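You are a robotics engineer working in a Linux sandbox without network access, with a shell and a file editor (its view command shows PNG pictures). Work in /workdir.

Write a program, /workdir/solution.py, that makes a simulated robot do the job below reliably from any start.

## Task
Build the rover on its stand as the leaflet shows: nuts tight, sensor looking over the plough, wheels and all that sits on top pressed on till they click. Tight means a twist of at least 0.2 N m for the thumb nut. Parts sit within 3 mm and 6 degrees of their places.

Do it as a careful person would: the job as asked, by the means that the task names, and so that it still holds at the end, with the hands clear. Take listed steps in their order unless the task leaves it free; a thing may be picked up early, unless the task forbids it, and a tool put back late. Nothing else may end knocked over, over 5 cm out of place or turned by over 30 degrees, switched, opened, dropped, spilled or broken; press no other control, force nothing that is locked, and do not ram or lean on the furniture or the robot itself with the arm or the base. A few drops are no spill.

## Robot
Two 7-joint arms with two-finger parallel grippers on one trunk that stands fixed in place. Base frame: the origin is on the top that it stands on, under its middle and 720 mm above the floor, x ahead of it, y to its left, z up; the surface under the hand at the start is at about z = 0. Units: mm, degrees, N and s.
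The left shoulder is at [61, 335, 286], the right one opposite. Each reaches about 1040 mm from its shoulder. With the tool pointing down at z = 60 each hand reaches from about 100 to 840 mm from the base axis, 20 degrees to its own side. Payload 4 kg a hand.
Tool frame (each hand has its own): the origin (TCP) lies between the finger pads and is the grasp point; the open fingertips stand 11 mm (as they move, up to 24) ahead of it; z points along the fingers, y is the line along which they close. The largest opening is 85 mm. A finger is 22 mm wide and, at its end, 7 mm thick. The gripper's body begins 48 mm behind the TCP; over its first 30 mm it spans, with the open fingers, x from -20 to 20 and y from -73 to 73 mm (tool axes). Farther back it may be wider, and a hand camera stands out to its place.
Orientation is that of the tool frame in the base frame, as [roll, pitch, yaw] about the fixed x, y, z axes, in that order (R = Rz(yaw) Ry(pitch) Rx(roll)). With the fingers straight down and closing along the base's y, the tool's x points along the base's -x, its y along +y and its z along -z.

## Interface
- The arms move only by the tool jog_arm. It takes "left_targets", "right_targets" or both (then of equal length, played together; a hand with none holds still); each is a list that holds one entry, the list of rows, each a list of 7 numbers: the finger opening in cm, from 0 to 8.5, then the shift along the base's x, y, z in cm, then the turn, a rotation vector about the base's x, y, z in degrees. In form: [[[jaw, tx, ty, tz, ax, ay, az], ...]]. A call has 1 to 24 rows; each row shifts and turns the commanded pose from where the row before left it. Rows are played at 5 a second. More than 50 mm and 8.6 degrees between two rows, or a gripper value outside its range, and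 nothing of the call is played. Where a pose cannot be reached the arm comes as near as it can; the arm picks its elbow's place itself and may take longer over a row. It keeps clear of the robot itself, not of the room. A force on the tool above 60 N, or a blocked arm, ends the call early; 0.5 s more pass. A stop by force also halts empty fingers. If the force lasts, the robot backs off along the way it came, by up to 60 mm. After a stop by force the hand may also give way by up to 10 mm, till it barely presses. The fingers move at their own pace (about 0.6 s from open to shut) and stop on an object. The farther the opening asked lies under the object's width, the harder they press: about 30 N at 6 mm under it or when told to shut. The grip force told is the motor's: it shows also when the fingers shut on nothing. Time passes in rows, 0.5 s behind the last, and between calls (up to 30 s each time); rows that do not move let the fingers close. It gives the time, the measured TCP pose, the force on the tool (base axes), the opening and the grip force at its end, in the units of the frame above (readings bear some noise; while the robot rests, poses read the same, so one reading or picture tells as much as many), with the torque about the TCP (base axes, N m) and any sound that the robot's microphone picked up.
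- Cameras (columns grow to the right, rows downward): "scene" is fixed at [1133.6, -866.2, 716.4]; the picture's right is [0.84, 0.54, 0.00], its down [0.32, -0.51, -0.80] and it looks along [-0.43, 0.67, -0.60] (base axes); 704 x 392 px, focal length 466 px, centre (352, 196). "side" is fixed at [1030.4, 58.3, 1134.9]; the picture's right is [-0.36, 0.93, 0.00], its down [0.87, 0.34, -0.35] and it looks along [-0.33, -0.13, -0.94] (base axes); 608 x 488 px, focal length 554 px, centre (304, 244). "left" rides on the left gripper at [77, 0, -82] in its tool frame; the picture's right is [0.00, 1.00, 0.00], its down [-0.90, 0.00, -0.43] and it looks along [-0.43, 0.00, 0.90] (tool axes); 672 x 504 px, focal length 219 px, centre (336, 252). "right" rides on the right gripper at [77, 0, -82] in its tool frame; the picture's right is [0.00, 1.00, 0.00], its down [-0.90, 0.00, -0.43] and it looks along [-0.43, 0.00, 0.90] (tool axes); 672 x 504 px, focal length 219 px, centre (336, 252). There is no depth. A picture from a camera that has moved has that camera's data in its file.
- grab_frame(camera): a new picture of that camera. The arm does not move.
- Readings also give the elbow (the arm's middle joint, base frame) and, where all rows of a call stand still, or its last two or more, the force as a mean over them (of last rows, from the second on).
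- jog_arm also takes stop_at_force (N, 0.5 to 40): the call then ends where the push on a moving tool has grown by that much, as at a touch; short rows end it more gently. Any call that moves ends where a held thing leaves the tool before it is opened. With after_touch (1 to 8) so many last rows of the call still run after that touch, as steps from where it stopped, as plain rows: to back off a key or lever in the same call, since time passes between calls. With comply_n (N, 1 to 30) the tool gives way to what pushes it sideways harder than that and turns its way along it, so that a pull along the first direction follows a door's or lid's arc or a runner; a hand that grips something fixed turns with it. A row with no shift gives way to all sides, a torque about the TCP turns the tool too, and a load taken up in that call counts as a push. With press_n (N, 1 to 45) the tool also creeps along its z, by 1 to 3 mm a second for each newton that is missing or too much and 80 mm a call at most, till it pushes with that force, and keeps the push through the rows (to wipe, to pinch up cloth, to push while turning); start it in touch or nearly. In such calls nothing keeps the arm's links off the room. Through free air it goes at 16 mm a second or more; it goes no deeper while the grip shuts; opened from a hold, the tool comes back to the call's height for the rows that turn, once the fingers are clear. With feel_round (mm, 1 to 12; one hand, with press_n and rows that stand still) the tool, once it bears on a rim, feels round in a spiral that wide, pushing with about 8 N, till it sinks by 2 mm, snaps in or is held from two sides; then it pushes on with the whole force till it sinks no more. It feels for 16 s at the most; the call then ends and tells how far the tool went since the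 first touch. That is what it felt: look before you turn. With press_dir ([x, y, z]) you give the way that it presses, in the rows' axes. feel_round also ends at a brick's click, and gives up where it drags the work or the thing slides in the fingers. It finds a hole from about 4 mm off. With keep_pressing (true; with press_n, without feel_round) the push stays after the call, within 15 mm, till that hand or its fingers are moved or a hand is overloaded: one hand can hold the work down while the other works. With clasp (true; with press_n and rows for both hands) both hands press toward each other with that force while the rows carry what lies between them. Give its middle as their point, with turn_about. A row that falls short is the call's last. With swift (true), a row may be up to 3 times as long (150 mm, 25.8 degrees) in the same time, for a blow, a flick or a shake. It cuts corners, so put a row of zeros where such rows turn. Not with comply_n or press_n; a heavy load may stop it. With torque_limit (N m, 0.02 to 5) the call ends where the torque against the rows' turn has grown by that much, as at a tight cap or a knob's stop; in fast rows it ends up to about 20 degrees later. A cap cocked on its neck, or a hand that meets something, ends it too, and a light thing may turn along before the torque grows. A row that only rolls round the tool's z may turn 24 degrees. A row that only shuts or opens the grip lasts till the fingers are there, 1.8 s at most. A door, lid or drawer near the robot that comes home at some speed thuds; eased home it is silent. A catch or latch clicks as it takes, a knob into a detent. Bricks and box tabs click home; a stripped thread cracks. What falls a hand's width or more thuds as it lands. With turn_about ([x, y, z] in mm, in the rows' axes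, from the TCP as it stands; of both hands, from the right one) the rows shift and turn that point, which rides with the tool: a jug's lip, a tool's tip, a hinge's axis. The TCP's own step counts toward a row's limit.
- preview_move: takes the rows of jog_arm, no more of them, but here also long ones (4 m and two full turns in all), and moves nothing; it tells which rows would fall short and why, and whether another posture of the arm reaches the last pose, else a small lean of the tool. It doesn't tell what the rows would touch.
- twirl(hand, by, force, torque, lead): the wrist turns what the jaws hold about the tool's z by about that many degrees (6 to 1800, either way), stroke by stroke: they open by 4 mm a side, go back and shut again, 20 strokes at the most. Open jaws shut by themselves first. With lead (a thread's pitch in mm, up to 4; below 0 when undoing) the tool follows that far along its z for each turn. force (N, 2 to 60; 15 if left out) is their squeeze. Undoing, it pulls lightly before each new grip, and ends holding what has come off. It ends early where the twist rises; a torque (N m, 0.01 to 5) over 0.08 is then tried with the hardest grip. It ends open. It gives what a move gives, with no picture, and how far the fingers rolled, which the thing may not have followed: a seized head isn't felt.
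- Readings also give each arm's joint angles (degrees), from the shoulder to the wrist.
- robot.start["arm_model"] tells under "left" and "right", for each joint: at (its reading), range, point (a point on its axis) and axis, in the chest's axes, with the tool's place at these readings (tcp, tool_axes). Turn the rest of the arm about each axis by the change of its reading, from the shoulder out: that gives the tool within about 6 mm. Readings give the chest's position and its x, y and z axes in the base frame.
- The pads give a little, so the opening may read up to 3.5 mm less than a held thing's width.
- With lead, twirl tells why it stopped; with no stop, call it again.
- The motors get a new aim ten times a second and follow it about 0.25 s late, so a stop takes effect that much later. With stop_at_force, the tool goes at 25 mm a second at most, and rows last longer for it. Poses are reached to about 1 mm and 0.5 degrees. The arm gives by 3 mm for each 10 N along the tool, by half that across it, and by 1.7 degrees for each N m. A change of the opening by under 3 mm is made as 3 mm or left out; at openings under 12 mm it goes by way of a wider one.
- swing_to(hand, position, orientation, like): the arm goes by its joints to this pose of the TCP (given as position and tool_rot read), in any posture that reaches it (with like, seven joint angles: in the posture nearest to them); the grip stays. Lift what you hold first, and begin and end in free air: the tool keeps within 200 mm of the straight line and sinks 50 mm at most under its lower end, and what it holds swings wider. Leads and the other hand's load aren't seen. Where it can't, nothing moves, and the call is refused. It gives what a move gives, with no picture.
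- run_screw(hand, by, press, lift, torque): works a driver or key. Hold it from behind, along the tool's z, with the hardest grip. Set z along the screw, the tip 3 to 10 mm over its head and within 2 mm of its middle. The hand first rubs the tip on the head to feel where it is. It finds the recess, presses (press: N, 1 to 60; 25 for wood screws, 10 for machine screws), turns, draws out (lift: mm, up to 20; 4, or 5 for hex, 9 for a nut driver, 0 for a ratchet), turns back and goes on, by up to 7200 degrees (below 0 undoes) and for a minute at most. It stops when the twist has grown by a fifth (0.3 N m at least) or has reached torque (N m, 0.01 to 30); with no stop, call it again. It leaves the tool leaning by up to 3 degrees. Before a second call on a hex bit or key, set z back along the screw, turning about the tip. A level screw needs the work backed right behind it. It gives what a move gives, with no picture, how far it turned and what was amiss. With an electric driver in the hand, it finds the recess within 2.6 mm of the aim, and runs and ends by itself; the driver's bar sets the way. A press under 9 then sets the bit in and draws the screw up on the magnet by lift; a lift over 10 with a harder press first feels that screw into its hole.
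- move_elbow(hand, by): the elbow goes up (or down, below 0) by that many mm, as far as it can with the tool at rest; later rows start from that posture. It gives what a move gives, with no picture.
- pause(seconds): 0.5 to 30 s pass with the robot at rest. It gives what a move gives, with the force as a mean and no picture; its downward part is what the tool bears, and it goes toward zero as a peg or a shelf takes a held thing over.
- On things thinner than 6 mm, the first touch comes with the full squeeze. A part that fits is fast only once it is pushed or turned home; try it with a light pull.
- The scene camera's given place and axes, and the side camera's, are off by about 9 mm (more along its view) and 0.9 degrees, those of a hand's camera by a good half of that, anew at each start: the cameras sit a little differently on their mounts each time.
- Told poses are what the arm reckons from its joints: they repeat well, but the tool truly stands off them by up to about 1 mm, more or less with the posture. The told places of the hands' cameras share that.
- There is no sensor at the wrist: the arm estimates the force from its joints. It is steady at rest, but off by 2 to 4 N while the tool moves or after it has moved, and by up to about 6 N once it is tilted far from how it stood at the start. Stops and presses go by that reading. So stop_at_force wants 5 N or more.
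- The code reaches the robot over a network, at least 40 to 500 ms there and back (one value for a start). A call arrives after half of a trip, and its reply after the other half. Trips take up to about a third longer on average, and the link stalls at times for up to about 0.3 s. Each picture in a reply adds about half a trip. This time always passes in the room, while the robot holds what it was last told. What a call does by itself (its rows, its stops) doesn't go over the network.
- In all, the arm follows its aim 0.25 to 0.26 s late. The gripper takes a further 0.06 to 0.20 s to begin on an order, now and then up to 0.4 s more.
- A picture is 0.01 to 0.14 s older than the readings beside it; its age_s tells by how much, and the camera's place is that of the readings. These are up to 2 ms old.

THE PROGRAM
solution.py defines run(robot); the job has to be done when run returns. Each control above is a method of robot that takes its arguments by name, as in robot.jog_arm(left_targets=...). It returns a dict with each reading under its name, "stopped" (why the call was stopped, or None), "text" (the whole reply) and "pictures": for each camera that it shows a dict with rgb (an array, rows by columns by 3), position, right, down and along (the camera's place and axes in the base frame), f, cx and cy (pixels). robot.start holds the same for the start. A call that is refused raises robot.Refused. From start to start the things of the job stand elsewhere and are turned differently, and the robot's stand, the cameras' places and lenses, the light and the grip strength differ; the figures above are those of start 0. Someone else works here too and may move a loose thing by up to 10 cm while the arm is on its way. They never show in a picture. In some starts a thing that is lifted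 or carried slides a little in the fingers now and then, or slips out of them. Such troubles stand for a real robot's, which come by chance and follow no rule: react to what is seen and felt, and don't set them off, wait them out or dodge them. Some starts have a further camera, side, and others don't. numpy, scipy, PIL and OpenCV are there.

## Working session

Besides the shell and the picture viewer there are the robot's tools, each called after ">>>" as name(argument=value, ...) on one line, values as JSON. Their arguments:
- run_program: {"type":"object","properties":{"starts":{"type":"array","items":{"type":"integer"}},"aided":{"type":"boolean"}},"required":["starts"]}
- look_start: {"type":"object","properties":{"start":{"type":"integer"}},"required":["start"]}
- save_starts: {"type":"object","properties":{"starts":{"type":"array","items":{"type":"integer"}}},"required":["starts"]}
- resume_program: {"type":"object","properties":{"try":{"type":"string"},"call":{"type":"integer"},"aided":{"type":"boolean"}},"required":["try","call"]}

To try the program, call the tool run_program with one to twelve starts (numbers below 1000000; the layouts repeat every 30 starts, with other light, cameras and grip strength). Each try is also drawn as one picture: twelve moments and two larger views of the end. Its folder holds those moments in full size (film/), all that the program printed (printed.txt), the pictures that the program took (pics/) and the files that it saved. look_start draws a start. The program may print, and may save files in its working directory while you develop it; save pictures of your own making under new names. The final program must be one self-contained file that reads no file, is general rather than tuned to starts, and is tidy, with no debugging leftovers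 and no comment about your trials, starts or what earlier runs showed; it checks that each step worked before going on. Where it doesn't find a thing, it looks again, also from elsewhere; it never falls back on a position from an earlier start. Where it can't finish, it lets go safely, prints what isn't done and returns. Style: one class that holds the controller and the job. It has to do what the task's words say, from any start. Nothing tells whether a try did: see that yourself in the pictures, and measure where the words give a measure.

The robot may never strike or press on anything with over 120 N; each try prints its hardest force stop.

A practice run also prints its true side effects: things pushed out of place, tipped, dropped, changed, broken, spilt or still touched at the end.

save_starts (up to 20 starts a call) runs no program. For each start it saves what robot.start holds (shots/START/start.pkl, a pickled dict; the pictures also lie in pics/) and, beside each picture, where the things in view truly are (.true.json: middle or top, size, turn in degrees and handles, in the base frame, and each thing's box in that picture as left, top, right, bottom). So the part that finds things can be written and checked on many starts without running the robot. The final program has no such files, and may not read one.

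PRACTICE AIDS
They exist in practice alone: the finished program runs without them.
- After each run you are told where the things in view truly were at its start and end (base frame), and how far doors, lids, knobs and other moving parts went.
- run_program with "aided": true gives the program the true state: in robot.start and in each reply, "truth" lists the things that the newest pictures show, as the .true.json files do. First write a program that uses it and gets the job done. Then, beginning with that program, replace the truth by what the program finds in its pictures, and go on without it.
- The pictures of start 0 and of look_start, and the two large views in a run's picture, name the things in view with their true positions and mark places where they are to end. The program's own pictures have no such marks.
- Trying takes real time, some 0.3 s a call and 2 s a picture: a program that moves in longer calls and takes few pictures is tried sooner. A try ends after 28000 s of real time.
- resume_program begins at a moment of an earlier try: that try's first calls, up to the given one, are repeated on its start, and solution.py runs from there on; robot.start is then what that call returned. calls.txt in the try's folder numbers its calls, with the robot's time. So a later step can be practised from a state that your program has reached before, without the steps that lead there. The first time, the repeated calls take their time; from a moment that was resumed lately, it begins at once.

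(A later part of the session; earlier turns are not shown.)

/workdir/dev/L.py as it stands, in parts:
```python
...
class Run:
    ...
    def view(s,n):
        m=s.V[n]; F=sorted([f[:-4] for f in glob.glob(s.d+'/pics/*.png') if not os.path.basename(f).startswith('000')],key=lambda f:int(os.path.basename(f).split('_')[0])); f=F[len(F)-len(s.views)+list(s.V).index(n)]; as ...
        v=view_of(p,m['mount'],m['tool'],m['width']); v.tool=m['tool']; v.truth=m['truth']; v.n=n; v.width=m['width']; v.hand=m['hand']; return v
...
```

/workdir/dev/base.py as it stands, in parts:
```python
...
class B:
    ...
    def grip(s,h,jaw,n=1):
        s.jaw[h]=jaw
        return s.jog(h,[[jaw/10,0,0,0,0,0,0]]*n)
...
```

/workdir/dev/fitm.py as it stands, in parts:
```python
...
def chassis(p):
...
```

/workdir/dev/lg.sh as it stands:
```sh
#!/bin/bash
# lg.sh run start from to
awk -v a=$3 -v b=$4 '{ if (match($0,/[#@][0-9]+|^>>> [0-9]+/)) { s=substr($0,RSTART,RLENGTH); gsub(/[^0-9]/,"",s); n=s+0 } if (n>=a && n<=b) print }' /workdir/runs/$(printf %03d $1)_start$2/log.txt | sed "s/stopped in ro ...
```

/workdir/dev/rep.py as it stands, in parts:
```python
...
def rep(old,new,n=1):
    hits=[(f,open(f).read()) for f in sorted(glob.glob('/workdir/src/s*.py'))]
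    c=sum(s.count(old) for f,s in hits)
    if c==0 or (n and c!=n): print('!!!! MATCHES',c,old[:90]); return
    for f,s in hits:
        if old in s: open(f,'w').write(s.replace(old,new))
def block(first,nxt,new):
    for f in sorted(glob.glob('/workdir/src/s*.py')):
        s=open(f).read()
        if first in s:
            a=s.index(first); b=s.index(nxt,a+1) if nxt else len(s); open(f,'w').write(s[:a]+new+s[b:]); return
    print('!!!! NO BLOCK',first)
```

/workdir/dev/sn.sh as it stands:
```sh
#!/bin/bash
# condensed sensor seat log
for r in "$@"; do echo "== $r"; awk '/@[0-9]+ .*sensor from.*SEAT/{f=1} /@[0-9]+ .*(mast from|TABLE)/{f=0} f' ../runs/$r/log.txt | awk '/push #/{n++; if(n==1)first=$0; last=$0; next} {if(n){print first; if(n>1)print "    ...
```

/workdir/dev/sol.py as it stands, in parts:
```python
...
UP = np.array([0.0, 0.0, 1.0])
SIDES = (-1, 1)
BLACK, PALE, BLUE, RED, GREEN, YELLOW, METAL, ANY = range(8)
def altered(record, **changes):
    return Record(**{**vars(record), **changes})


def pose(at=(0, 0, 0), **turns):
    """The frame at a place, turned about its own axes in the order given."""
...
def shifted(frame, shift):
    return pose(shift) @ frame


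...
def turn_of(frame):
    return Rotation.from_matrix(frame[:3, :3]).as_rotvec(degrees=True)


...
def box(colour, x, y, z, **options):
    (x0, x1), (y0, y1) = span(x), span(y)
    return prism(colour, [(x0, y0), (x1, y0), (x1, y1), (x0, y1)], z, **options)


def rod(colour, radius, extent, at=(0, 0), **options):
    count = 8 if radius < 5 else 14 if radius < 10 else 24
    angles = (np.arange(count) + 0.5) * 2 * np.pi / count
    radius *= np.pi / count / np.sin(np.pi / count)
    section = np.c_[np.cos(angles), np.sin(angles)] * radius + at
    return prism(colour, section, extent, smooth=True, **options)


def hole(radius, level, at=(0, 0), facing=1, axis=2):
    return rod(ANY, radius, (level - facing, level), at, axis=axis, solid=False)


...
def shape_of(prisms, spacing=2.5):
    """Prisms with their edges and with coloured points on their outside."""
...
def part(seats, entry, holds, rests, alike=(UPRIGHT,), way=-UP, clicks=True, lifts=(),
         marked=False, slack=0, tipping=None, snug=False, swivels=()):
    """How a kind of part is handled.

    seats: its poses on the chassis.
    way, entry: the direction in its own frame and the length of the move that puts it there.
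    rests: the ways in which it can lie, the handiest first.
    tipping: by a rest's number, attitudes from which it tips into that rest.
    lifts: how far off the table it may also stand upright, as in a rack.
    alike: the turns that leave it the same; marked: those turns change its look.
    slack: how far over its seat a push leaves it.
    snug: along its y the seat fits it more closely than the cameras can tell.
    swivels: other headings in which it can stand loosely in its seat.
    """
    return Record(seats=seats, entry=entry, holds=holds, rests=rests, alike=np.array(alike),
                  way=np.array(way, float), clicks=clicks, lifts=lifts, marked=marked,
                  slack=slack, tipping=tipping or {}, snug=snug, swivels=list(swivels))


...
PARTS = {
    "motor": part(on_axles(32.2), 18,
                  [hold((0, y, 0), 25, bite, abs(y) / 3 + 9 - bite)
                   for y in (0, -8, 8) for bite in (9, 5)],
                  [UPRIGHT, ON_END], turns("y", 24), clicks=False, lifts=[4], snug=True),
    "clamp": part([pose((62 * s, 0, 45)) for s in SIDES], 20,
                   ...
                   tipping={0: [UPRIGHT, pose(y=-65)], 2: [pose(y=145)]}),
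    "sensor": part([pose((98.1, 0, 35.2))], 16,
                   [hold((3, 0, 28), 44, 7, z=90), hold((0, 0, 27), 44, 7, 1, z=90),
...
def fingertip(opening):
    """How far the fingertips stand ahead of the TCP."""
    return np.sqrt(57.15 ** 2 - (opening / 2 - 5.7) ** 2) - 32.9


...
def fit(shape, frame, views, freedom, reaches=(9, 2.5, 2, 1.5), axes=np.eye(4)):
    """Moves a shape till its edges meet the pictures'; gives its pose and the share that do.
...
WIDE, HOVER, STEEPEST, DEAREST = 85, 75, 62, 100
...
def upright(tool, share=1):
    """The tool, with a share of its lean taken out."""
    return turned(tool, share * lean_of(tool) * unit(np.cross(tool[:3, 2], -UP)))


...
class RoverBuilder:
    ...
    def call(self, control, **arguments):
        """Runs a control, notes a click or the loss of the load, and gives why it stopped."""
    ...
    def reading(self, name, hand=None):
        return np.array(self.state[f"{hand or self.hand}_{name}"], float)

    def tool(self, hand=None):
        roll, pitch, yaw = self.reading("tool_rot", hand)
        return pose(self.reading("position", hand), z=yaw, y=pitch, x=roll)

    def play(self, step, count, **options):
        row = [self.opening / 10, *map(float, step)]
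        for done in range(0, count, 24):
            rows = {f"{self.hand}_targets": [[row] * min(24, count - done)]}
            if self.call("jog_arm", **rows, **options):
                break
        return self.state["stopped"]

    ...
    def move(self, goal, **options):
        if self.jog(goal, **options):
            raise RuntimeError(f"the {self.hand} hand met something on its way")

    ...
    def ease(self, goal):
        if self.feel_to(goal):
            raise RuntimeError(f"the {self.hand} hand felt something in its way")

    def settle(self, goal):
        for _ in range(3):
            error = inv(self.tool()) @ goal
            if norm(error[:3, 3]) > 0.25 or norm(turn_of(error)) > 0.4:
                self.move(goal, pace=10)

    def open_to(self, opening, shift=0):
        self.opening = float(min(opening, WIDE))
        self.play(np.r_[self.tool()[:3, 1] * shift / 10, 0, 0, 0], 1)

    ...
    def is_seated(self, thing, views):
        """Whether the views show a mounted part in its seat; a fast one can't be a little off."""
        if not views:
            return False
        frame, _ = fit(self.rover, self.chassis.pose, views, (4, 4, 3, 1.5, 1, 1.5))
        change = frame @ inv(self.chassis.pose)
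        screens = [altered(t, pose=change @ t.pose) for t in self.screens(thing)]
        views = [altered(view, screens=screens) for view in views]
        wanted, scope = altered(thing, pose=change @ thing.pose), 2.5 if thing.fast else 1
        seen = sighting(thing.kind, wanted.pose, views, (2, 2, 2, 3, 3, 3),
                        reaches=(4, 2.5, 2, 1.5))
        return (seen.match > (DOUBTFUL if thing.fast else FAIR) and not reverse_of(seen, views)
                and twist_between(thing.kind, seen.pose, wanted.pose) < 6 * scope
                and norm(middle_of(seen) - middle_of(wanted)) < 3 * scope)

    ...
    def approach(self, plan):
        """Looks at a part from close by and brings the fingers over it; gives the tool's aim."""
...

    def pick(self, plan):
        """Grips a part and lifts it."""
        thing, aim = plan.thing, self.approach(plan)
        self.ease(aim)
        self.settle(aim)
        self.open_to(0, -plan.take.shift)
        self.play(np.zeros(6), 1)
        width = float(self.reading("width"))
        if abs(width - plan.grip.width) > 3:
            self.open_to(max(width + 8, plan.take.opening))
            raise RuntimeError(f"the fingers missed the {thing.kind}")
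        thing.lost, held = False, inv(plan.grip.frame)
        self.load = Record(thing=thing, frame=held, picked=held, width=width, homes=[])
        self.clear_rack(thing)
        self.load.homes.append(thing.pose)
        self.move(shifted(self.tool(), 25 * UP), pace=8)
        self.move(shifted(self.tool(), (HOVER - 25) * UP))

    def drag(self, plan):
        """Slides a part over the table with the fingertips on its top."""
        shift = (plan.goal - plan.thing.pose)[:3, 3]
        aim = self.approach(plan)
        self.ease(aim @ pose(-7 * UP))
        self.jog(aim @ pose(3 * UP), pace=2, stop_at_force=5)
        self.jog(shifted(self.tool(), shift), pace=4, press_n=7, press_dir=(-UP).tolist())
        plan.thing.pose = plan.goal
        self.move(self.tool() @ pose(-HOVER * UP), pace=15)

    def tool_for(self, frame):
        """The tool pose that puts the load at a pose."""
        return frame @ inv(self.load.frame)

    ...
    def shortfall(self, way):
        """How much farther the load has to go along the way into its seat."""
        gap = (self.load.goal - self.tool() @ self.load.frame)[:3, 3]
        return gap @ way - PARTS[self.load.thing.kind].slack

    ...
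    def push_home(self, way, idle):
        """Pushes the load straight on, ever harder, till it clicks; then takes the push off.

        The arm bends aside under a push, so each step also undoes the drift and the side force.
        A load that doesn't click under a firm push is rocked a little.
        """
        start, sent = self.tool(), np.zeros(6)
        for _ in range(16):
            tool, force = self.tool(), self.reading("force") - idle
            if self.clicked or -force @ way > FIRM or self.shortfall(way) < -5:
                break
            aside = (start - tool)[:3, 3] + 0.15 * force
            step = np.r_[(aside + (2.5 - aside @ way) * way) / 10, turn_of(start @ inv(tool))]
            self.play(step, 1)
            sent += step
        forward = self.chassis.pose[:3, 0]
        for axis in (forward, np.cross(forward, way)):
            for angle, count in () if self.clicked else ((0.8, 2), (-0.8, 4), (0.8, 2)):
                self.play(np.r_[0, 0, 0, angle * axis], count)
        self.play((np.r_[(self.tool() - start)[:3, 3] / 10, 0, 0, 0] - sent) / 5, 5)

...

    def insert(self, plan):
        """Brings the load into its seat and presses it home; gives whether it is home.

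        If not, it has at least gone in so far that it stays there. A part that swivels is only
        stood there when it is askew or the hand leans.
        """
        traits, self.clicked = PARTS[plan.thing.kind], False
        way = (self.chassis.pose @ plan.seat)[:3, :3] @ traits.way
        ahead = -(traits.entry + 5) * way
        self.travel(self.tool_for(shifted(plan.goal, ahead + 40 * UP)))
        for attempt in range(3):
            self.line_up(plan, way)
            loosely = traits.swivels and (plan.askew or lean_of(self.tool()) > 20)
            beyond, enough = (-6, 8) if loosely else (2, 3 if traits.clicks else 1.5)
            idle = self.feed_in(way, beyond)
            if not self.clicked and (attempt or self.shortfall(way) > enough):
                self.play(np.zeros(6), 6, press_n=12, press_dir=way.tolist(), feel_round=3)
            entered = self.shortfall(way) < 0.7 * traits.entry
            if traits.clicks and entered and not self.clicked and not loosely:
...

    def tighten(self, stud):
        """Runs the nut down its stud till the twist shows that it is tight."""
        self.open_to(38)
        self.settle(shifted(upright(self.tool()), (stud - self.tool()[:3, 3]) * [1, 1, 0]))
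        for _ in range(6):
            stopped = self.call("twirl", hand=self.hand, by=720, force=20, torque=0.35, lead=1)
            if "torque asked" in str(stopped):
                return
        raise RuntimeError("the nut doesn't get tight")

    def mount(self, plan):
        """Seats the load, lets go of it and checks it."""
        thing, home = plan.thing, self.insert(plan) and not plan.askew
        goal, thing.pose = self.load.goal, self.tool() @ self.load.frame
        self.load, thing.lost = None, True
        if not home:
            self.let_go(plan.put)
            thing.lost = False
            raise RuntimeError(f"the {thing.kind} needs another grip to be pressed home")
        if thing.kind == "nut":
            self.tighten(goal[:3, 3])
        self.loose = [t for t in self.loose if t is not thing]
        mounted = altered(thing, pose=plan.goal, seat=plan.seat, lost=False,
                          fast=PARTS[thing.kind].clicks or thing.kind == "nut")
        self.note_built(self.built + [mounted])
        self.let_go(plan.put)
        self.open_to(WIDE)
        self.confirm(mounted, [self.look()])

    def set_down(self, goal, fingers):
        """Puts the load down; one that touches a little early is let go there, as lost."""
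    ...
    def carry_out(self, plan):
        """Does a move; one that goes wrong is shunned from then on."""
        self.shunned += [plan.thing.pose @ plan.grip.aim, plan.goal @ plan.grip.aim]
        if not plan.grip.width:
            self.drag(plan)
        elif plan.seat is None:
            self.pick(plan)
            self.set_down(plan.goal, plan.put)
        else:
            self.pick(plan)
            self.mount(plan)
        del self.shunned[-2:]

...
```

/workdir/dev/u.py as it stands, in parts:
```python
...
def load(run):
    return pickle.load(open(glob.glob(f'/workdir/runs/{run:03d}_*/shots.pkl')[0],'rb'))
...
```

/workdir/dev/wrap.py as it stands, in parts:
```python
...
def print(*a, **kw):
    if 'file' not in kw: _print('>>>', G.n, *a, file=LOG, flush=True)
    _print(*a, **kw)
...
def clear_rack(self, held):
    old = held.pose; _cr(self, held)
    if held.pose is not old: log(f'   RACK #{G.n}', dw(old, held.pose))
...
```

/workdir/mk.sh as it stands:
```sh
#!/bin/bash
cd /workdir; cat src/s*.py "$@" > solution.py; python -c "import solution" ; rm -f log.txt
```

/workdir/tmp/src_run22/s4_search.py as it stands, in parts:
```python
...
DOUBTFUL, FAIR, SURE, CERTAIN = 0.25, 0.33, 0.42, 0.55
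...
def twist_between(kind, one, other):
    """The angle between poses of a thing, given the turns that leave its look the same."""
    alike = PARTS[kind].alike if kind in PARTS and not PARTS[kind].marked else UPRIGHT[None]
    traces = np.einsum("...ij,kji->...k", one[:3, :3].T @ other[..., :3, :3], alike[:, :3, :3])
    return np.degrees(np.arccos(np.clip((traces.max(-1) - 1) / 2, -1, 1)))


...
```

View /workdir/tmp/a.jpg

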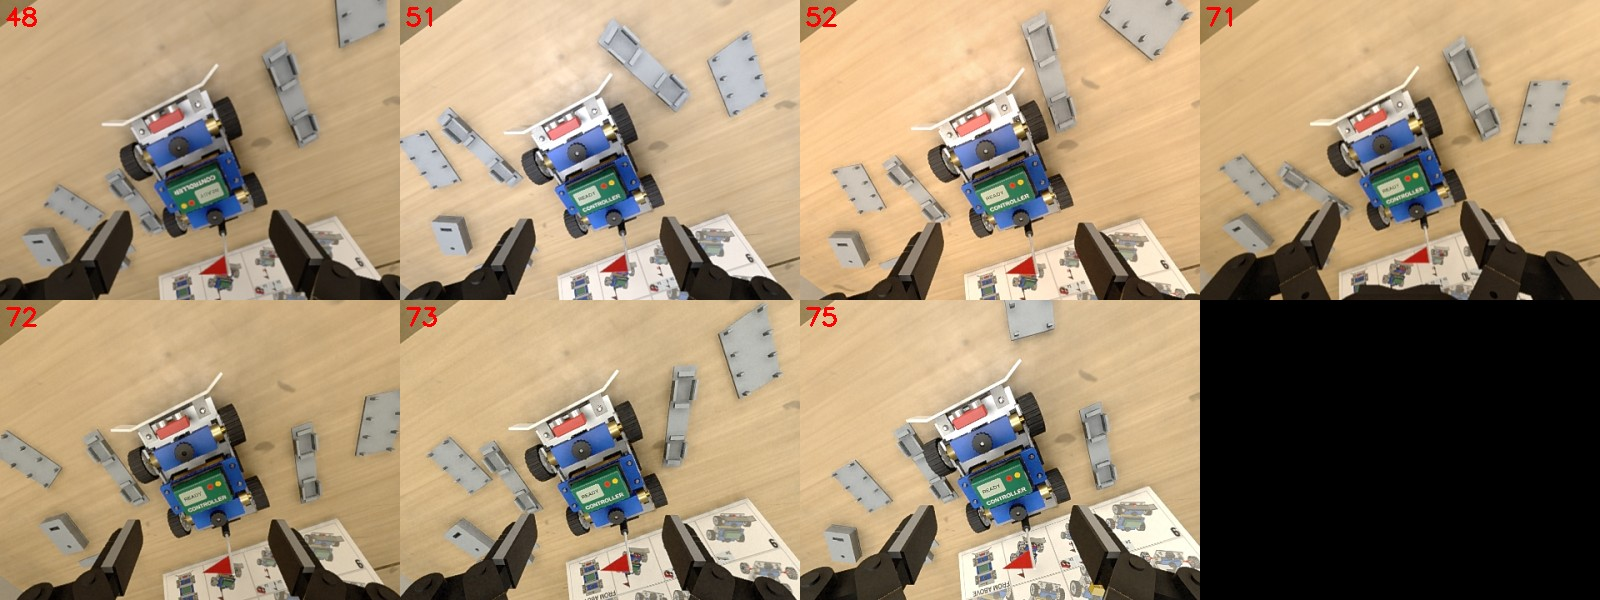

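```bash
cd /workdir/dev && ./lg.sh 23 51 236 372 150 | grep -v "^ld"; grep -a "#27[1-7] " ../runs/023_start51/log.txt | cut -c1-60 | head -3; sed -n '270,279p' ../runs/023_start51/calls.txt | cut -c1-330
```

```text
#238 t515.0 twirl {by: 720} off [652.8, -150.1, 96.5] F [0.4, 0.2, -1.5] w 41.5 None  720.0
#239 t573.7 twirl {by: 720} off [653.3, -150.2, 94.6] F [1.4, 0.7, -1.9] w 41.5 None  720.0
#240 t633.4 twirl {by: 720} off [653.1, -150.7, 93.2] F [1.9, 0.7, -0.8] w 41.5 None  720.0
#241 t645.8 twirl {by: 720} off [653.4, -151.1, 93.2] F [2.2, 0.7, -1.0] w 41.5 the twist at the wrist rose to the torque asked   11.0
is_seated #245 nut 0.66 [0.3 0.1 -0.3|0 0.1 0.1] 
@245 t650.9 nut: nut from [572.4  84.2   0.3] to [ 528.7 -150.8   63. ] right cost 1 lean 0/0 w28 open 44/44 r0+0 SEAT
approach #248 nut 0.69 [0.6 0.1 0|0 0 -0.1] 
rover #259 0.55 [0.7 0.3 -0.5|0 0.1 -0.6]
rover #262 0.51 [0.8 0.2 -0.2|0 0.1 -0.7]
#266 t683.3 {stop: 6} off [1.1 1.1 6.6|0 0.1 -0.8] F [1.0, 0, -1.2] w 28.1  force
rover #267 0.54 [0.5 0.2 -0.1|-0.1 0.1 -0.6]
#272 t747.6 twirl {by: 720} off [528.5, -148.5, 96.7] F [1.4, 1.0, -2.3] w 41.5 None  720.0
#273 t807.9 twirl {by: 720} off [529.0, -149.6, 97.2] F [1.3, -0.9, -2.0] w 41.2 None  720.0
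#274 t867.7 twirl {by: 720} off [528.7, -149.4, 97.0] F [0.5, 0.5, -1.8] w 41.2 None  720.0
#275 t893.1 twirl {by: 720} off [528.6, -150.0, 100.6] F [1.3, 1.0, -0.6] w 0 the grip shut on nothing  27.0
#276 t895.4 twirl {by: 720} off [528.6, -150.0, 100.6] F [1.4, 1.1, -0.8] w 0 the jaws are shut, and hold nothing  0
#277 t897.7 twirl {by: 720} off [528.6, -150.0, 100.6] F [1.5, 1.1, -0.9] w 0 the jaws are shut, and hold nothing  0
>>> 277 Trying again: the nut doesnt get tight.
review #287 R1 v4 4s: nut 0.61 [ 529 -150   71] r0+0
@287 t925.5 nut: nut from [ 529.2 -149.9   63.3] to [ 528.7 -150.8   63. ] right cost 0 lean 0/0 w28 open 44/44 r0+0 SEAT
approach #290 nut 0.67 [-0.6 -0.6 0|0 0 0.1] 
rover #299 0.20 [-1.6 -0.2 -0.2|0 0 0.4]
rover #302 0.33 [2.8 -5.0 0.2|0 0 -0.9]
#306 t967.5 {stop: 6} off [1.2 -4.8 16.0|0.2 -0.1 -0.9] F [2.3, 1.2, -6.5] w 27.6  force
#307 t973.9 {press_n: 12, feel_round: 3} off [2.8 -6.2 17.4|0.6 -1.9 2.8] F [1.4, 0.8, -2.2] w 0  the held thing le  
>>> 307 Trying again: the nut slipped out of the fingers.
review #317 R2 v4 4s: nut 0.54 [ 529 -160   75] r0+0
@317 t997.0 nut: nut from [ 529.5 -159.5   68. ] to [ 528.7 -150.8   63. ] right cost 0 lean 0/0 w28 open 44/44 r0+0 SEAT
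approach #320 nut 0.53 [0.7 0.3 0|0 0 0] 
#329 t1018.8 {} off [3.1 -8.4 82.1|-0.1 -0.8 -15.1] F [2.8, -0.6, -3.1] w 0  the held thing le  
>>> 329 Trying again: the nut slipped out of the fingers.
review #339 R3 v4 4s: nut 0.56 [ 529 -158   75] r0+4
@339 t1052.8 nut: nut from [ 529.3 -158.7   68. ] to [ 528.7 -150.8   63. ] left cost 4 lean 4/1 w28 open 44/44 r0+0 SEAT
approach #343 nut 0.57 [-1.0 0.5 0|0 0 0] 
SWUNG #352 nut [3.6 0 -1.1|0 23.0 0]
rover #352 0.12 [-0.2 0.4 -0.8|0 0 0.9]
SWUNG #355 nut [0.5 -0.3 0|-0.1 6.7 0]
rover #355 09 [-0.1 2.3 -0.4|-0.1 0.1 0.1]
#359 t1100.8 {stop: 6} off [-1.8 -0.4 14.0|0.2 -0.2 -0.2] F [-1.3, -0.7, -4.4] w 27.6  force
#360 t1118.6 {press_n: 12, feel_round: 3} off [-3.6 1.2 6.2|2.0 -2.1 1.5] F [-7.4, -1.3, 5.4] w 27.6 None  
rover #361 0.19 [0.2 2.8 2.9|0 -0.1 -0.5]
#366 t1147.1 twirl {by: 720} off [528.2, -150.4, 95.2] F [0.1, 0.2, -0.4] w 41.5 the twist at the wrist rose to the torque asked   2.0
is_seated #370 nut 0.61 [-0.2 -0.6 -0.1|0.2 -0.1 0] 
@370 t1152.2 wheel: wheel from [ 663.8 -310.9   33.5] to [ 652.8 -224.6   42.3] right cost 1 lean 0/0 w57.6 open 74/74 r0+0 SEAT
   #272 t747.6 twirl {'by': 720} off [528.5, -148.5, 96.7] F
   #273 t807.9 twirl {'by': 720} off [529.0, -149.6, 97.2] F
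   #274 t867.7 twirl {'by': 720} off [528.7, -149.4, 97.0] F
270 687.2 s jog_arm
271 688.2 s jog_arm
272 747.6 s twirl
273 807.9 s twirl
274 867.7 s twirl
275 893.1 s twirl
276 895.4 s twirl
277 897.7 s twirl
278 899.7 s jog_arm
279 901.3 s jog_arm
```

```bash
cd /workdir/dev && ./lg.sh 23 48 80 162 130 | cut -c1-120; N=12 ./sn.sh 023_start75
```

```text
is_seated #80 motor 0.63 [-0.5 -0.5 0.2|0.8 0 0] 
@80 t151.8 motor: motor from [636.9  98.9  16.4] to [ 703.  -118.1   42.3] right cost 7 lean 15/0 w25 open 41/35 r0+0 SE
approach #84 motor 0.58 [-2.1 1.8 0|0 0 0.5] 
ld #96 motor 0.46 [1.1 -1.2 0.3|0 1.2 0.2] 
rover #96 0.50 [-1.3 1.9 -0.3|0.1 0 0.3]
ld #99 motor 0.45 [-0.5 -0.1 0.2|0 0.4 -0.2] 
rover #99 0.47 [-1.2 2.1 -0.1|0.1 0 0.2]
#103 t186.3 {stop: 6} off [-1.3 2.0 18.8|-0.2 -0.2 -0.1] F [0.2, -0.3, 1.7] w 24.8  force
#107 t190.8 {stop: 6} off [-1.0 1.5 19.0|-0.1 0.1 0] F [-0.6, 0.6, 1.1] w 24.8  force
#111 t195.7 {stop: 6} off [-1.5 3.5 16.7|0.3 -0.4 0.1] F [-0.5, 0.8, 1.5] w 24.8  force
#115 t200.2 {stop: 6} off [-0.8 1.4 19.4|0 0.1 0.1] F [-0.3, 0, 2.4] w 24.8  force
#119 t205.0 {stop: 6} off [-1.2 4.1 16.8|0.1 0.2 0.6] F [0.1, -0.8, 3.3] w 24.8  force
#123 t209.9 {stop: 6} off [-0.4 -0.1 19.2|0.1 0.2 0.1] F [-0.7, 0, 1.6] w 24.8  force
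#127 t214.7 {stop: 6} off [-1.0 4.1 16.8|-0.1 -0.1 0.5] F [0, 1.2, 2.2] w 24.8  force
#131 t219.3 {stop: 6} off [-1.3 -0.6 18.9|0 0 0.3] F [-0.8, 1.0, 1.7] w 24.8  force
#135 t223.9 {stop: 6} off [-1.1 4.6 17.2|-0.1 0.1 0] F [-0.9, -0.5, 0.9] w 24.8  force
#139 t228.6 {stop: 6} off [-1.7 -0.6 19.4|0.2 0.2 0] F [-1.3, 2.9, 0.3] w 24.8  force
#143 t233.8 {stop: 6} off [-0.9 6.1 16.6|0.5 -0.2 0.4] F [-1.1, -0.1, 0.6] w 24.8  force
#144 t241.4 {press_n: 12, feel_round: 3} off [-1.2 1.1 1.8|1.0 0.2 -0.4] F [-0.3, -0.7, 2.2] w 24.8  it sank and bears  
ld #145 motor 0.43 [-0.1 0.2 0|0 0.5 -0.2] 
rover #145 0.52 [-0.9 1.4 -0.2|0.1 0 -0.3]
is_seated #149 motor 0.57 [-0.4 -0.9 0.5|-0.9 0 0.1] 
@149 t246.1 motor: motor from [ 797.6 -435.9   15.9] to [ 579.1 -182.6   42.3] right cost 7 lean 15/0 w25 open 41/35 r0+
approach #152 motor 0.34 [-3.1 -0.4 0|0 0 -1.1] 
>>> 152 Trying again: the motor isnt where it was.
review #162 R0 v4 4s: motor 0.51 [ 798 -447   16] r0+0
@162 t272.3 motor: motor from [ 798.  -436.9   15.8] to [ 579.1 -182.6   42.3] right cost 7 lean 15/0 w25 open 41/35 r0+
== 023_start75
@565  [407.  223.8   1.8] to [ 738.9 -149.1   35.2] right cost 11 lean 47/10 w44 open 60/60 r0+57 SEAT
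approach #569 sensor 0.65 [-0.6 1.5 0|-0.1 -0.1 0.2] 
ld #581 sensor 0.63 [-1.1 -0.6 0|0.1 0.8 -0.1] 
ld #584 sensor 0.57 [-0.4 0 0|0.1 0.6 -0.1] 
#588 {stop: 6} off [1.0 -0.3 8.6|0 -0.3 0] F [0.6, 0.4, 0.6]  force
#589 {press_n: 12, feel_round: 3} off [0.6 -1.1 7.0|1.2 -2.7 -0.1] F [-1.6, 0.6, 1.8]  it sank and bears  
push #590 [-1.1 -0.4 7.1|1.1 -2.4 -0.2] [-3.8, 0.1, 6.4]  
...17   push #606 [0.1 -0.4 0.2|0.9 -2.4 -0.1] [-3.7, -1.4, 4.5]  
```

```bash
cd /workdir/dev && cat > ed15.py <<'E'
from rep import *
block('    def pick(self, plan):','    def drag(','''    def grip(self, plan):
        thing, aim = plan.thing, self.approach(plan)
        self.ease(aim)
        self.settle(aim)
        self.open_to(0, -plan.take.shift)
        self.play(np.zeros(6), 1)
        width = float(self.reading("width"))
        if abs(width - plan.grip.width) > 3:
            self.open_to(max(width + 8, plan.take.opening))
            raise RuntimeError(f"the fingers missed the {thing.kind}")
        thing.lost, held = False, inv(plan.grip.frame)
        self.load = Record(thing=thing, frame=held, picked=held, width=width, goal=plan.goal,
                           homes=[])

    def lift(self):
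        self.clear_rack(self.load.thing)
        self.load.homes.append(self.load.thing.pose)
        self.move(shifted(self.tool(), 25 * UP), pace=8)
        self.move(shifted(self.tool(), (HOVER - 25) * UP))

''')
rep('''    def insert(self, plan):
        """Brings the load into its seat and presses it home; gives whether it is home.
''','''    def press_in_place(self, plan, way):
        """Whether a part that was gripped in its seat is home, or goes home, as it stands.

        Lifting one that is fast already would take the rover along.
        """
        traits, self.clicked = PARTS[plan.thing.kind], False
        aside = norm(np.cross((plan.goal - plan.thing.pose)[:3, 3], way))
        if (not traits.fast or plan.askew or aside > 2.5 or self.shortfall(way) > traits.entry
                or twist_between(plan.thing.kind, plan.thing.pose, plan.goal) > 5):
            return False
        if traits.clicks:
            self.push_home(way, self.reading("force"))
        return self.clicked or self.shortfall(way) < 2

    def insert(self, plan, way):
        """Brings the load into its seat and presses it home; gives whether it is home.
''')
rep('''        way = (self.chassis.pose @ plan.seat)[:3, :3] @ traits.way
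        ahead = -(traits.entry + 5) * way
''','''        ahead = -(traits.entry + 5) * way
        self.lift()
''')
block('    def tighten(self, stud):','        goal, thing.pose = self.load.goal','''    def tighten(self, seat):
        """Runs the nut down its stud till the twist shows that it is tight."""
        above = seat + (fingertip(28) + 7) * UP
        for _ in range(6):
            self.open_to(38)
            self.settle(shifted(upright(self.tool()), above - self.tool()[:3, 3]))
            stopped = self.call("twirl", hand=self.hand, by=720, force=20, torque=0.35, lead=1)
            if "torque asked" in str(stopped):
                return
        raise RuntimeError("the nut doesn't get tight")

    def mount(self, plan):
        """Seats the load, lets go of it and checks it."""
        thing = plan.thing
        way = (self.chassis.pose @ plan.seat)[:3, :3] @ PARTS[thing.kind].way
        home = self.press_in_place(plan, way) or self.insert(plan, way) and not plan.askew
''')
rep('''        mounted = altered(thing, pose=plan.goal, seat=plan.seat, lost=False,
                          fast=PARTS[thing.kind].clicks or thing.kind == "nut")
''','''        mounted = altered(thing, pose=plan.goal, seat=plan.seat, lost=False)
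''')
rep('''        wanted, scope = altered(thing, pose=change @ thing.pose), 2.5 if thing.fast else 1
''','''        wanted = altered(thing, pose=change @ thing.pose)
        needed, scope = (DOUBTFUL, 2.5) if PARTS[thing.kind].fast else (FAIR, 1)
''')
rep('''seen.match > (DOUBTFUL if thing.fast else FAIR) and''','''seen.match > needed and''')
rep('''            self.pick(plan)
            self.set_down(plan.goal, plan.put)
        else:
            self.pick(plan)
''','''            self.grip(plan)
            self.lift()
            self.set_down(plan.goal, plan.put)
        else:
            self.grip(plan)
''')
rep('''    slack: how far over its seat a push leaves it.
''','''    slack: the length of its thread, by which a push leaves it over its seat.
''')
rep('''                  slack=slack, tipping=tipping or {}, snug=snug, swivels=list(swivels))''','''                  slack=slack, tipping=tipping or {}, snug=snug, swivels=list(swivels),
                  fast=clicks or slack > 0)''')
rep('''pose((98.1, 0, 35.2))], 16,''','''pose((98.1, 0, 36.2))], 15,''')
rep('''        start, sent = self.tool(), np.zeros(6)
''','''        start, sent = self.tool_for(self.load.goal), np.zeros(6)
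        start[:3, 3] = self.reading("position")
''')
rep('''        self.load = Record(thing=thing, frame=held, picked=held, width=width, goal=plan.goal,
                           homes=[])
''','''        self.load = Record(thing=thing, frame=held, picked=held, width=width, homes=[])
''')
rep('''        aside = norm(np.cross((plan.goal - plan.thing.pose)[:3, 3], way))
        if (not traits.fast or plan.askew or aside > 2.5 or self.shortfall(way) > traits.entry
                or twist_between(plan.thing.kind, plan.thing.pose, plan.goal) > 5):
            return False
''','''        gap = (plan.goal - plan.thing.pose)[:3, 3]
        inside = norm(np.cross(gap, way)) < 2.5 and abs(gap @ way) < traits.entry
        straight = not plan.askew and twist_between(plan.thing.kind, plan.thing.pose, plan.goal) < 5
        if not (traits.fast and inside and straight):
            return False
        self.load.goal = shifted(plan.thing.pose, gap)
''')
E
python ed15.py; cd ..; python dev/lint.py; grep -n "def twist_between" -A10 src/s4_search.py; grep -n "def levelled" -A12 src/s4_search.py;  grep -n "\.pick(\|\.fast" src/*.py dev/wrap.py; cd dev; ./lg.sh 23 75 588 607 100 | tail -17
```

```text
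1968 lines
178:def twist_between(kind, one, other):
179-    """The angle between poses of a thing, given the turns that leave its look the same."""
180-    alike = PARTS[kind].alike if kind in PARTS and not PARTS[kind].marked else UPRIGHT[None]
181-    traces = np.einsum("...ij,kji->...k", one[:3, :3].T @ other[..., :3, :3], alike[:, :3, :3])
182-    return np.degrees(np.arccos(np.clip((traces.max(-1) - 1) / 2, -1, 1)))
183-
184-
185-def tilts_from_rests(kind, frame):
186-    """By how many degrees a part at a pose is tipped out of each of its rests."""
187-    ups = (frame @ PARTS[kind].alike)[:, 2, :3]
188-    return [angle_between(ups, rest[2, :3]).min() for rest in PARTS[kind].rests]
171:def levelled(frame):
172-    """The pose, with an axis that is all but upright set upright."""
173-    axis = frame[:3, abs(frame[2, :3]).argmax()]
174-    lean = np.degrees(np.cross(axis * np.sign(axis[2]), UP))
175-    return turned(frame, lean) if norm(lean) < 4 else frame
176-
177-
178-def twist_between(kind, one, other):
179-    """The angle between poses of a thing, given the turns that leave its look the same."""
180-    alike = PARTS[kind].alike if kind in PARTS and not PARTS[kind].marked else UPRIGHT[None]
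181-    traces = np.einsum("...ij,kji->...k", one[:3, :3].T @ other[..., :3, :3], alike[:, :3, :3])
182-    return np.degrees(np.arccos(np.clip((traces.max(-1) - 1) / 2, -1, 1)))
183-
src/s6_job.py:336:        needed, scope = (DOUBTFUL, 2.5) if PARTS[thing.kind].fast else (FAIR, 1)
src/s6_job.py:493:        if not (traits.fast and inside and straight):
dev/wrap.py:91:        for t in b.built: t.fast = PARTS[t.kind].clicks or t.kind == 'nut'
push #590 [-1.1 -0.4 7.1|1.1 -2.4 -0.2] [-3.8, 0.1, 6.4]  
push #591 [-1.0 -0.4 7.1|1.1 -2.5 -0.2] [-5.0, -0.3, 8.9]  
push #592 [-0.9 -0.4 7.0|1.2 -2.7 -0.2] [-5.2, 0, 12.0]  
push #593 [-0.9 -0.5 7.0|1.3 -2.6 -0.2] [-3.6, 0.6, 13.6]  
push #594 [-0.9 -0.4 7.0|1.4 -2.6 -0.1] [-5.9, 0, 17.6]  
push #595 [-0.8 -0.4 7.0|1.4 -2.7 -0.1] [-7.3, -0.4, 20.0]  
push #596 [-0.8 -0.4 6.9|1.3 -2.6 -0.2] [-6.8, -0.7, 23.0]  
push #597 [-0.9 -0.2 6.4|1.0 -2.4 -0.1] [-7.7, -2.1, 24.3]  
push #598 [-0.8 -0.2 6.3|1.1 -2.6 -0.1] [-6.6, -0.9, 26.7]  
push #599 [-0.8 -0.2 6.3|1.1 -2.9 -0.1] [-5.7, -1.1, 28.5]  
push #600 [-0.8 -0.2 5.9|1.5 -2.5 -0.2] [-4.6, -1.2, 31.4]  
push #601 [-0.5 -0.4 5.7|1.3 -2.8 -0.3] [-4.7, 0.2, 33.9]  
push #602 [-0.5 -0.5 5.3|1.1 -2.5 -0.2] [-4.2, 0.8, 36.0]  
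push #603 [0.1 0 0.8|2.3 -2.6 -0.2] [-0.1, -1.3, 30.3]  snap
push #604 [0.2 -0.6 -0.2|0 -2.7 -0.3] [3.1, 0, 27.7]  
push #605 [0.2 -0.5 -0.2|0.7 -2.7 -0.1] [1.3, 1.1, 27.0]  
push #606 [0.1 -0.4 0.2|0.9 -2.4 -0.1] [-3.7, -1.4, 4.5]  
```

```bash
cd /workdir && sed -i "/t.fast = PARTS/d" dev/wrap.py && ./mk.sh dev/wrap.py && echo "023_start75 565" > tmp/resume.txt
```

```text
(no output)
```

>>> resume_program(try="023_start75", call=565)

```text
start 75: the program ran to its end; ended at 1490 s after 81 calls; force stops 0; side effects: none; picture: runs/024_start75/film.png
truly, at the start (base frame, mm): drive motor middle [868.0, -293.0, 16.0], turned -102.0 degrees; drive motor middle [809.0, -280.0, 16.0], turned -102.0 degrees; motor clamp middle [560.0, -522.0, 9.0], turned -112.0 degrees; drive motor middle [735.0, 128.0, 16.0], turned -87.0 degrees; drive motor middle [675.0, 125.0, 16.0], turned -87.0 degrees; motor clamp middle [775.0, 338.0, 9.0], turned 43.0 degrees; rover battery middle [728.0, -592.0, 13.0], turned -30.0 degrees; thumb nut middle [656.0, -469.0, 8.0], turned 96.0 degrees; thumb nut middle [549.0, 17.0, 8.0], turned -8.0 degrees; rover wheel middle [636.0, -316.0, 33.0], turned 88.0 degrees; rover wheel middle [736.0, -25.0, 33.0], turned 90.0 degrees; rover wheel middle [542.0, -313.0, 33.0], turned 88.0 degrees; rover wheel middle [642.0, -25.0, 33.0], turned 90.0 degrees; deck middle [415.0, -486.0, 8.0], turned -40.0 degrees; controller middle [860.0, 131.0, 12.0], turned -118.0 degrees; plough middle [516.0, 150.0, 21.0], turned 90.0 degrees
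truly, at the end (base frame, mm): drive motor middle [703.0, -191.0, 42.0], turned 0.0 degrees; drive motor middle [579.0, -191.0, 42.0], turned 0.0 degrees; motor clamp middle [579.0, -150.0, 54.0], turned -90.0 degrees; drive motor middle [704.0, -108.0, 42.0], turned 180.0 degrees; drive motor middle [579.0, -108.0, 42.0], turned 74.0 degrees; motor clamp middle [703.0, -150.0, 54.0], turned 89.0 degrees; rover battery middle [642.0, -149.0, 43.0], turned 90.0 degrees; thumb nut middle [703.0, -150.0, 70.0], turned 98.0 degrees; thumb nut middle [579.0, -150.0, 70.0], turned -62.0 degrees; rover wheel middle [703.0, -224.0, 42.0], turned 180.0 degrees; rover wheel middle [704.0, -76.0, 42.0], turned 180.0 degrees; rover wheel middle [579.0, -224.0, 42.0], turned -180.0 degrees; rover wheel middle [579.0, -76.0, 42.0], turned 0.0 degrees; deck middle [641.0, -150.0, 74.0], turned 90.0 degrees; controller middle [641.0, -150.0, 84.0], turned -90.0 degrees; plough middle [751.0, -150.0, 37.0], turned 90.0 degrees
The rover is built.
built 18 t 1490.3 real 1267 cpu 9 MB 274
```

```bash
cd /workdir/dev && ./lg.sh 24 75 565 640 110 | head -44; echo "023_start51 287" > ../tmp/resume.txt
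```

```text
@565 t1327.9 sensor: sensor from [407.  223.8   1.8] to [ 738.9 -149.1   36.2] right cost 11 lean 47/10 w44 op
approach #569 sensor 0.66 [-1.1 1.2 0|-0.1 -0.1 0.3] 
ld #581 sensor 0.56 [-1.3 -0.5 -0.1|0.1 1.2 -0.1] 
rover #581 0.56 [1.0 -0.6 0.3|0 -0.1 0.1]
ld #584 sensor 0.51 [1.4 -0.4 0.1|0 1.7 0] 
rover #584 0.45 [1.6 -1.0 -0.4|0.1 -0.3 0]
#588 t1361.6 {stop: 6} off [2.0 -1.0 14.3|0.1 -0.4 0.1] F [-0.4, 0.7, 1.9] w 43.9  force
#589 t1369.7 {press_n: 12, feel_round: 3} off [-1.4 -2.2 7.5|0.3 -0.5 0] F [-1.7, 0, 3.4] w 43.9  it sank and 
push #590 [-2.8 -1.2 7.4|0.1 0.1 0] [-3.2, 0.5, 6.3]  
push #591 [-2.8 -1.3 7.5|0.2 -0.2 -0.1] [-3.4, 0.1, 8.4]  
push #592 [-2.7 -1.3 7.4|0.1 -0.3 0] [-5.5, -0.9, 11.9]  
push #593 [-2.6 -1.2 7.3|0.1 -0.5 0] [-5.3, -0.7, 14.1]  
push #594 [-2.5 -1.3 6.7|-0.2 0.2 -0.1] [-5.4, 0.8, 15.4]  
push #595 [-2.2 -1.2 6.6|0.3 -0.5 0] [-4.8, 0, 17.5]  
push #596 [-2.3 -1.2 6.5|-0.3 -0.3 -0.1] [-4.4, -1.3, 19.4]  
push #597 [-2.3 -1.1 6.3|0.5 -0.2 0.2] [-4.9, -0.6, 21.7]  
push #598 [-2.4 -1.2 6.3|-0.1 -0.2 0.1] [-4.3, 1.6, 25.1]  
push #599 [-2.3 -1.1 5.5|0.1 -0.4 0] [-4.2, 1.8, 27.5]  
push #600 [-2.2 -1.3 4.9|0.2 -0.1 0] [-5.4, 1.6, 30.1]  
push #601 [-2.3 -1.0 4.8|0.1 -0.4 0] [-4.8, 1.3, 32.1]  
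push #602 [-1.9 -1.5 0.2|0 0 0] [0.8, 1.1, 29.1]  snap
push #603 [-1.9 -1.5 0.5|0.2 -0.1 0.1] [-0.5, -1.4, 3.6]  
is_seated #607 sensor 0.61 [0.1 -0.5 0|0.3 0.1 0.4] 
@607 t1388.1 mast: mast from [593.5 264.   -1.1] to [ 542.7 -149.4   27. ] left cost 3 lean 0/0 w4 open 20/20 
approach #611 mast 0.57 [0.1 0.5 0|0.1 0 -0.9] 
ld #623 mast 0.63 [-0.9 0.9 0|0 0.3 0.2] 
rover #623 0.57 [-0.2 -0.5 0.8|0.1 -0.2 -0.4]
ld #626 mast 0.62 [-0.3 0.2 0|0 0.2 0] 
rover #626 0.52 [0 -0.5 0.8|0 -0.2 -0.4]
#630 t1427.3 {stop: 6} off [-0.4 0.8 4.4|0 -0.1 -0.6] F [0.9, -1.6, -1.1] w 4.0  force
#631 t1443.8 {press_n: 12, feel_round: 3} off [-0.5 0.1 -1.0|-0.2 0.3 -1.6] F [0.6, -1.8, 1.6] w 4.0  it sank 
is_seated #635 mast 0.67 [-0.6 -0.4 -0.1|-0.1 0.3 3.1] 
is_seated #639 wheel 0.64 [0.1 0.1 -0.5|0.8 0 -0.2] 
is_seated #639 wheel 0.70 [-0.3 -0.2 -0.2|0.7 0.1 0.3] 
is_seated #639 wheel 0.66 [-0.2 0.5 -0.3|-0.3 -0.2 0] 
is_seated #639 wheel 0.67 [0.3 0.3 -0.7|-1.0 -0.2 0.4] 
is_seated #639 deck 0.60 [-0.2 0.1 -0.7|-0.2 -0.3 0] 
is_seated #639 controller 0.69 [-0.4 0.2 -0.8|0.3 0.8 -0.2] 
is_seated #639 plough 0.71 [1.2 -0.3 -1.1|0 -0.5 0.1] 
is_seated #639 sensor 0.56 [-0.1 -0.4 0.7|0.2 0.5 0.3] 
is_seated #639 mast 0.64 [-1.1 -0.1 -0.3|0.1 0.2 2.7] 
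```

>>> resume_program(try="023_start51", call=287)

```text
start 51: the program ran to its end; ended at 1581 s after 361 calls; force stops 0; side effects: none; picture: runs/025_start51/film.png
truly, at the start (base frame, mm): drive motor middle [666.0, -415.0, 16.0], turned -80.0 degrees; drive motor middle [607.0, -426.0, 16.0], turned -80.0 degrees; motor clamp middle [503.0, -544.0, 9.0], turned -5.0 degrees; drive motor middle [768.0, 119.0, 16.0], turned -98.0 degrees; drive motor middle [708.0, 128.0, 16.0], turned -98.0 degrees; motor clamp middle [670.0, 347.0, 9.0], turned -100.0 degrees; rover battery middle [771.0, -429.0, 13.0], turned -7.0 degrees; thumb nut middle [578.0, -38.0, 8.0], turned 152.0 degrees; thumb nut middle [573.0, 85.0, 8.0], turned 51.0 degrees; rover wheel middle [747.0, -266.0, 33.0], turned 118.0 degrees; rover wheel middle [758.0, 26.0, 33.0], turned 101.0 degrees; rover wheel middle [664.0, -310.0, 33.0], turned 118.0 degrees; rover wheel middle [666.0, 7.0, 33.0], turned 101.0 degrees; deck middle [503.0, -421.0, 8.0], turned -61.0 degrees; controller middle [778.0, 230.0, 12.0], turned -71.0 degrees; plough middle [422.0, 44.0, 17.0], turned -89.0 degrees
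truly, at the end (base frame, mm): drive motor middle [653.0, -191.0, 42.0], turned 8.0 degrees; drive motor middle [528.0, -191.0, 42.0], turned 57.0 degrees; motor clamp middle [529.0, -149.0, 54.0], turned 90.0 degrees; drive motor middle [652.0, -108.0, 42.0], turned 23.0 degrees; drive motor middle [529.0, -108.0, 42.0], turned 117.0 degrees; motor clamp middle [652.0, -150.0, 54.0], turned 90.0 degrees; rover battery middle [591.0, -149.0, 43.0], turned 90.0 degrees; thumb nut middle [653.0, -150.0, 70.0], turned 128.0 degrees; thumb nut middle [529.0, -150.0, 70.0], turned -8.0 degrees; rover wheel middle [528.0, -224.0, 42.0], turned 0.0 degrees; rover wheel middle [653.0, -75.0, 42.0], turned 180.0 degrees; rover wheel middle [653.0, -224.0, 42.0], turned 0.0 degrees; rover wheel middle [529.0, -76.0, 42.0], turned -180.0 degrees; deck middle [591.0, -150.0, 74.0], turned -90.0 degrees; controller middle [591.0, -150.0, 84.0], turned -90.0 degrees; plough middle [701.0, -149.0, 37.0], turned 90.0 degrees
The rover is built.
built 18 t 1580.3 real 1314 cpu 22 MB 284
```

```bash
cd /workdir/dev && python sum.py 25 | cut -c1-600; nproc; cat > t45.py <<'E'
from L import *
kind=sys.argv[1]
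if kind=='sensor':
    p0=np.array([6.7,21.6,15.7,2.1,2.1,10,1,7.7,14.3,11.8,26.4]); names='bx by bz0 blade-x blade+x bladey bladez0 er ex ey ez'
    mkS=lambda p:shape_of([box(RED,p[0],p[1],(p[2],38)),box(ANY,(-p[3],p[4]),p[5],(p[6],p[2]))]+[rod(METAL,p[7],(p[0],p[8]),(s*p[9],p[10]),axis=0) for s in SIDES],4)
else:
    p0=np.array([13.5,4.9,14.8,7,3.4]); names='r z0 z1 rc hole'
    mkS=lambda p:shape_of([rod(BLACK,p[0],(p[1],p[2])),rod(METAL,p[3],(0,p[1])),hole(p[4],p[2]),hole(p[4],0,facing=-1)],4)
D=[]
for d in sorted(glob.glob('/workdir/runs/02[0-3]_start*')):
    R=Run(d.split('/')[-1]); seen=set(); c=0; last=None
    for f in R.fits:
        if f['kind']==kind and f['by'] in('approach','measure_load') and f['n'] not in seen:
            seen.add(f['n']); first=last=='approach'; last=f['by']
            if f['match']>(0.45 if kind=='sensor' else .25) and c<4 and (first or f['by']=='approach'):
                v=R.view(f['n']); D.append((altered(v,screens=f['screens']),f['pose'] if f['by']=='approach' else f['prior'],f['by'])); c+=1
print(len(D))
def score(p,show=False):
    S=mkS(p); r=[]; P=[]
    for v,T,by in D:
        F,m=fit(S,T,[v],(4,4,.7,2,2,5),(2.5,2,1.5)) if by=='approach' else fit(S,T,[v],(4,1,1.5,.7,2,.7),(4,2.5,2,1.5),axes=v.tool)
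        r.append(m)
        if by!='approach': P.append(np.r_[(inv(T)@F)[:3,3],turn_of(inv(T)@F)] if kind=='sensor' else np.r_[(inv(v.tool)@(F-T))[:3,3],turn_of(inv(v.tool)@F@inv(T)@v.tool)])
    if show: print(np.mean(r).round(3),p,'in hand mean',np.mean(P,0),'sd',np.std(P,0),flush=True)
    return np.mean(r)
print(names); p=p0.copy(); best=score(p,1)
for step in (.6,.6,.3,.3):
    for i in range(len(p)):
        for s in (step,-step):
            q=p.copy(); q[i]+=s; v=score(q)
            if v>best+.001: p,best=q,v; break
    score(p,1)
E
(python t45.py nut > ../tmp/nut.txt &) ; python t45.py sensor; cat ../tmp/nut.txt
```

```text
== 025_start51 | 287nutt | 306whe.......*. | 340whe.....*. | 373whe.......*. | 408whe 19/12........*. | 444bat | 471dec SWUNG #485 deck [1.0 -0.3 5.8|0.4 0.2 0.1].......*. | 504con.......*. | 537plo.....*. | 570sen 24/24 f......*. | 605mas f....*.
  648 The rover is built.
  648 built 18 t 1580.3 real 1314 cpu 22 MB 284
2
91
bx by bz0 blade-x blade+x bladey bladez0 er ex ey ez
0.625 [ 6.7 21.6 15.7  2.1  2.1 10.   1.   7.7 14.3 11.8 26.4] in hand mean [-0.09 -0.06 -0.18 -0.02  0.22  0.04] sd [1.14 0.39 0.64 0.21 0.82 0.1 ]
0.634 [ 6.7 21.6 15.1  1.5  2.1 10.   1.   7.7 14.3 12.4 26.4] in hand mean [-0.01 -0.05 -0.31  0.    0.33  0.05] sd [1.39 0.42 0.63 0.21 0.9  0.11]
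0.641 [ 6.7 21.6 15.7  0.9  1.5 10.   1.   7.7 14.3 12.4 26.4] in hand mean [-0.28 -0.03 -0.17 -0.01  0.46  0.05] sd [1.23 0.46 0.71 0.21 0.97 0.1 ]
0.646 [ 6.7 21.6 15.7  0.9  1.5 10.   1.   7.7 14.  12.1 26.7] in hand mean [-0.12 -0.02 -0.01 -0.01  0.35  0.05] sd [1.18 0.42 0.63 0.21 0.92 0.1 ]
0.648 [ 6.7 21.6 15.7  0.9  1.5 10.   1.   7.7 14.  12.1 27. ] in hand mean [-0.06 -0.   -0.08 -0.01  0.36  0.05] sd [1.16 0.44 0.64 0.2  0.93 0.1 ]
112
r z0 z1 rc hole
0.538 [13.5  4.9 14.8  7.   3.4] in hand mean [-0.22 -0.09  0.15 -0.    0.23  0.  ] sd [0.61 0.34 0.16 0.01 0.24 0.  ]
0.542 [13.5  4.9 14.2  7.6  3.4] in hand mean [-0.4  -0.08  0.01 -0.    0.12 -0.  ] sd [0.62 0.36 0.19 0.01 0.24 0.  ]
0.545 [13.5  4.3 14.2  7.6  3.4] in hand mean [-0.59 -0.08  0.07 -0.    0.19 -0.  ] sd [0.59 0.35 0.17 0.01 0.23 0.  ]
0.548 [13.5  4.6 14.2  7.9  3.4] in hand mean [-0.48 -0.08  0.04 -0.    0.14  0.  ] sd [0.61 0.35 0.16 0.01 0.22 0.  ]
0.548 [13.5  4.6 14.2  7.9  3.4] in hand mean [-0.48 -0.08  0.04 -0.    0.14  0.  ] sd [0.61 0.35 0.16 0.01 0.22 0.  ]
```

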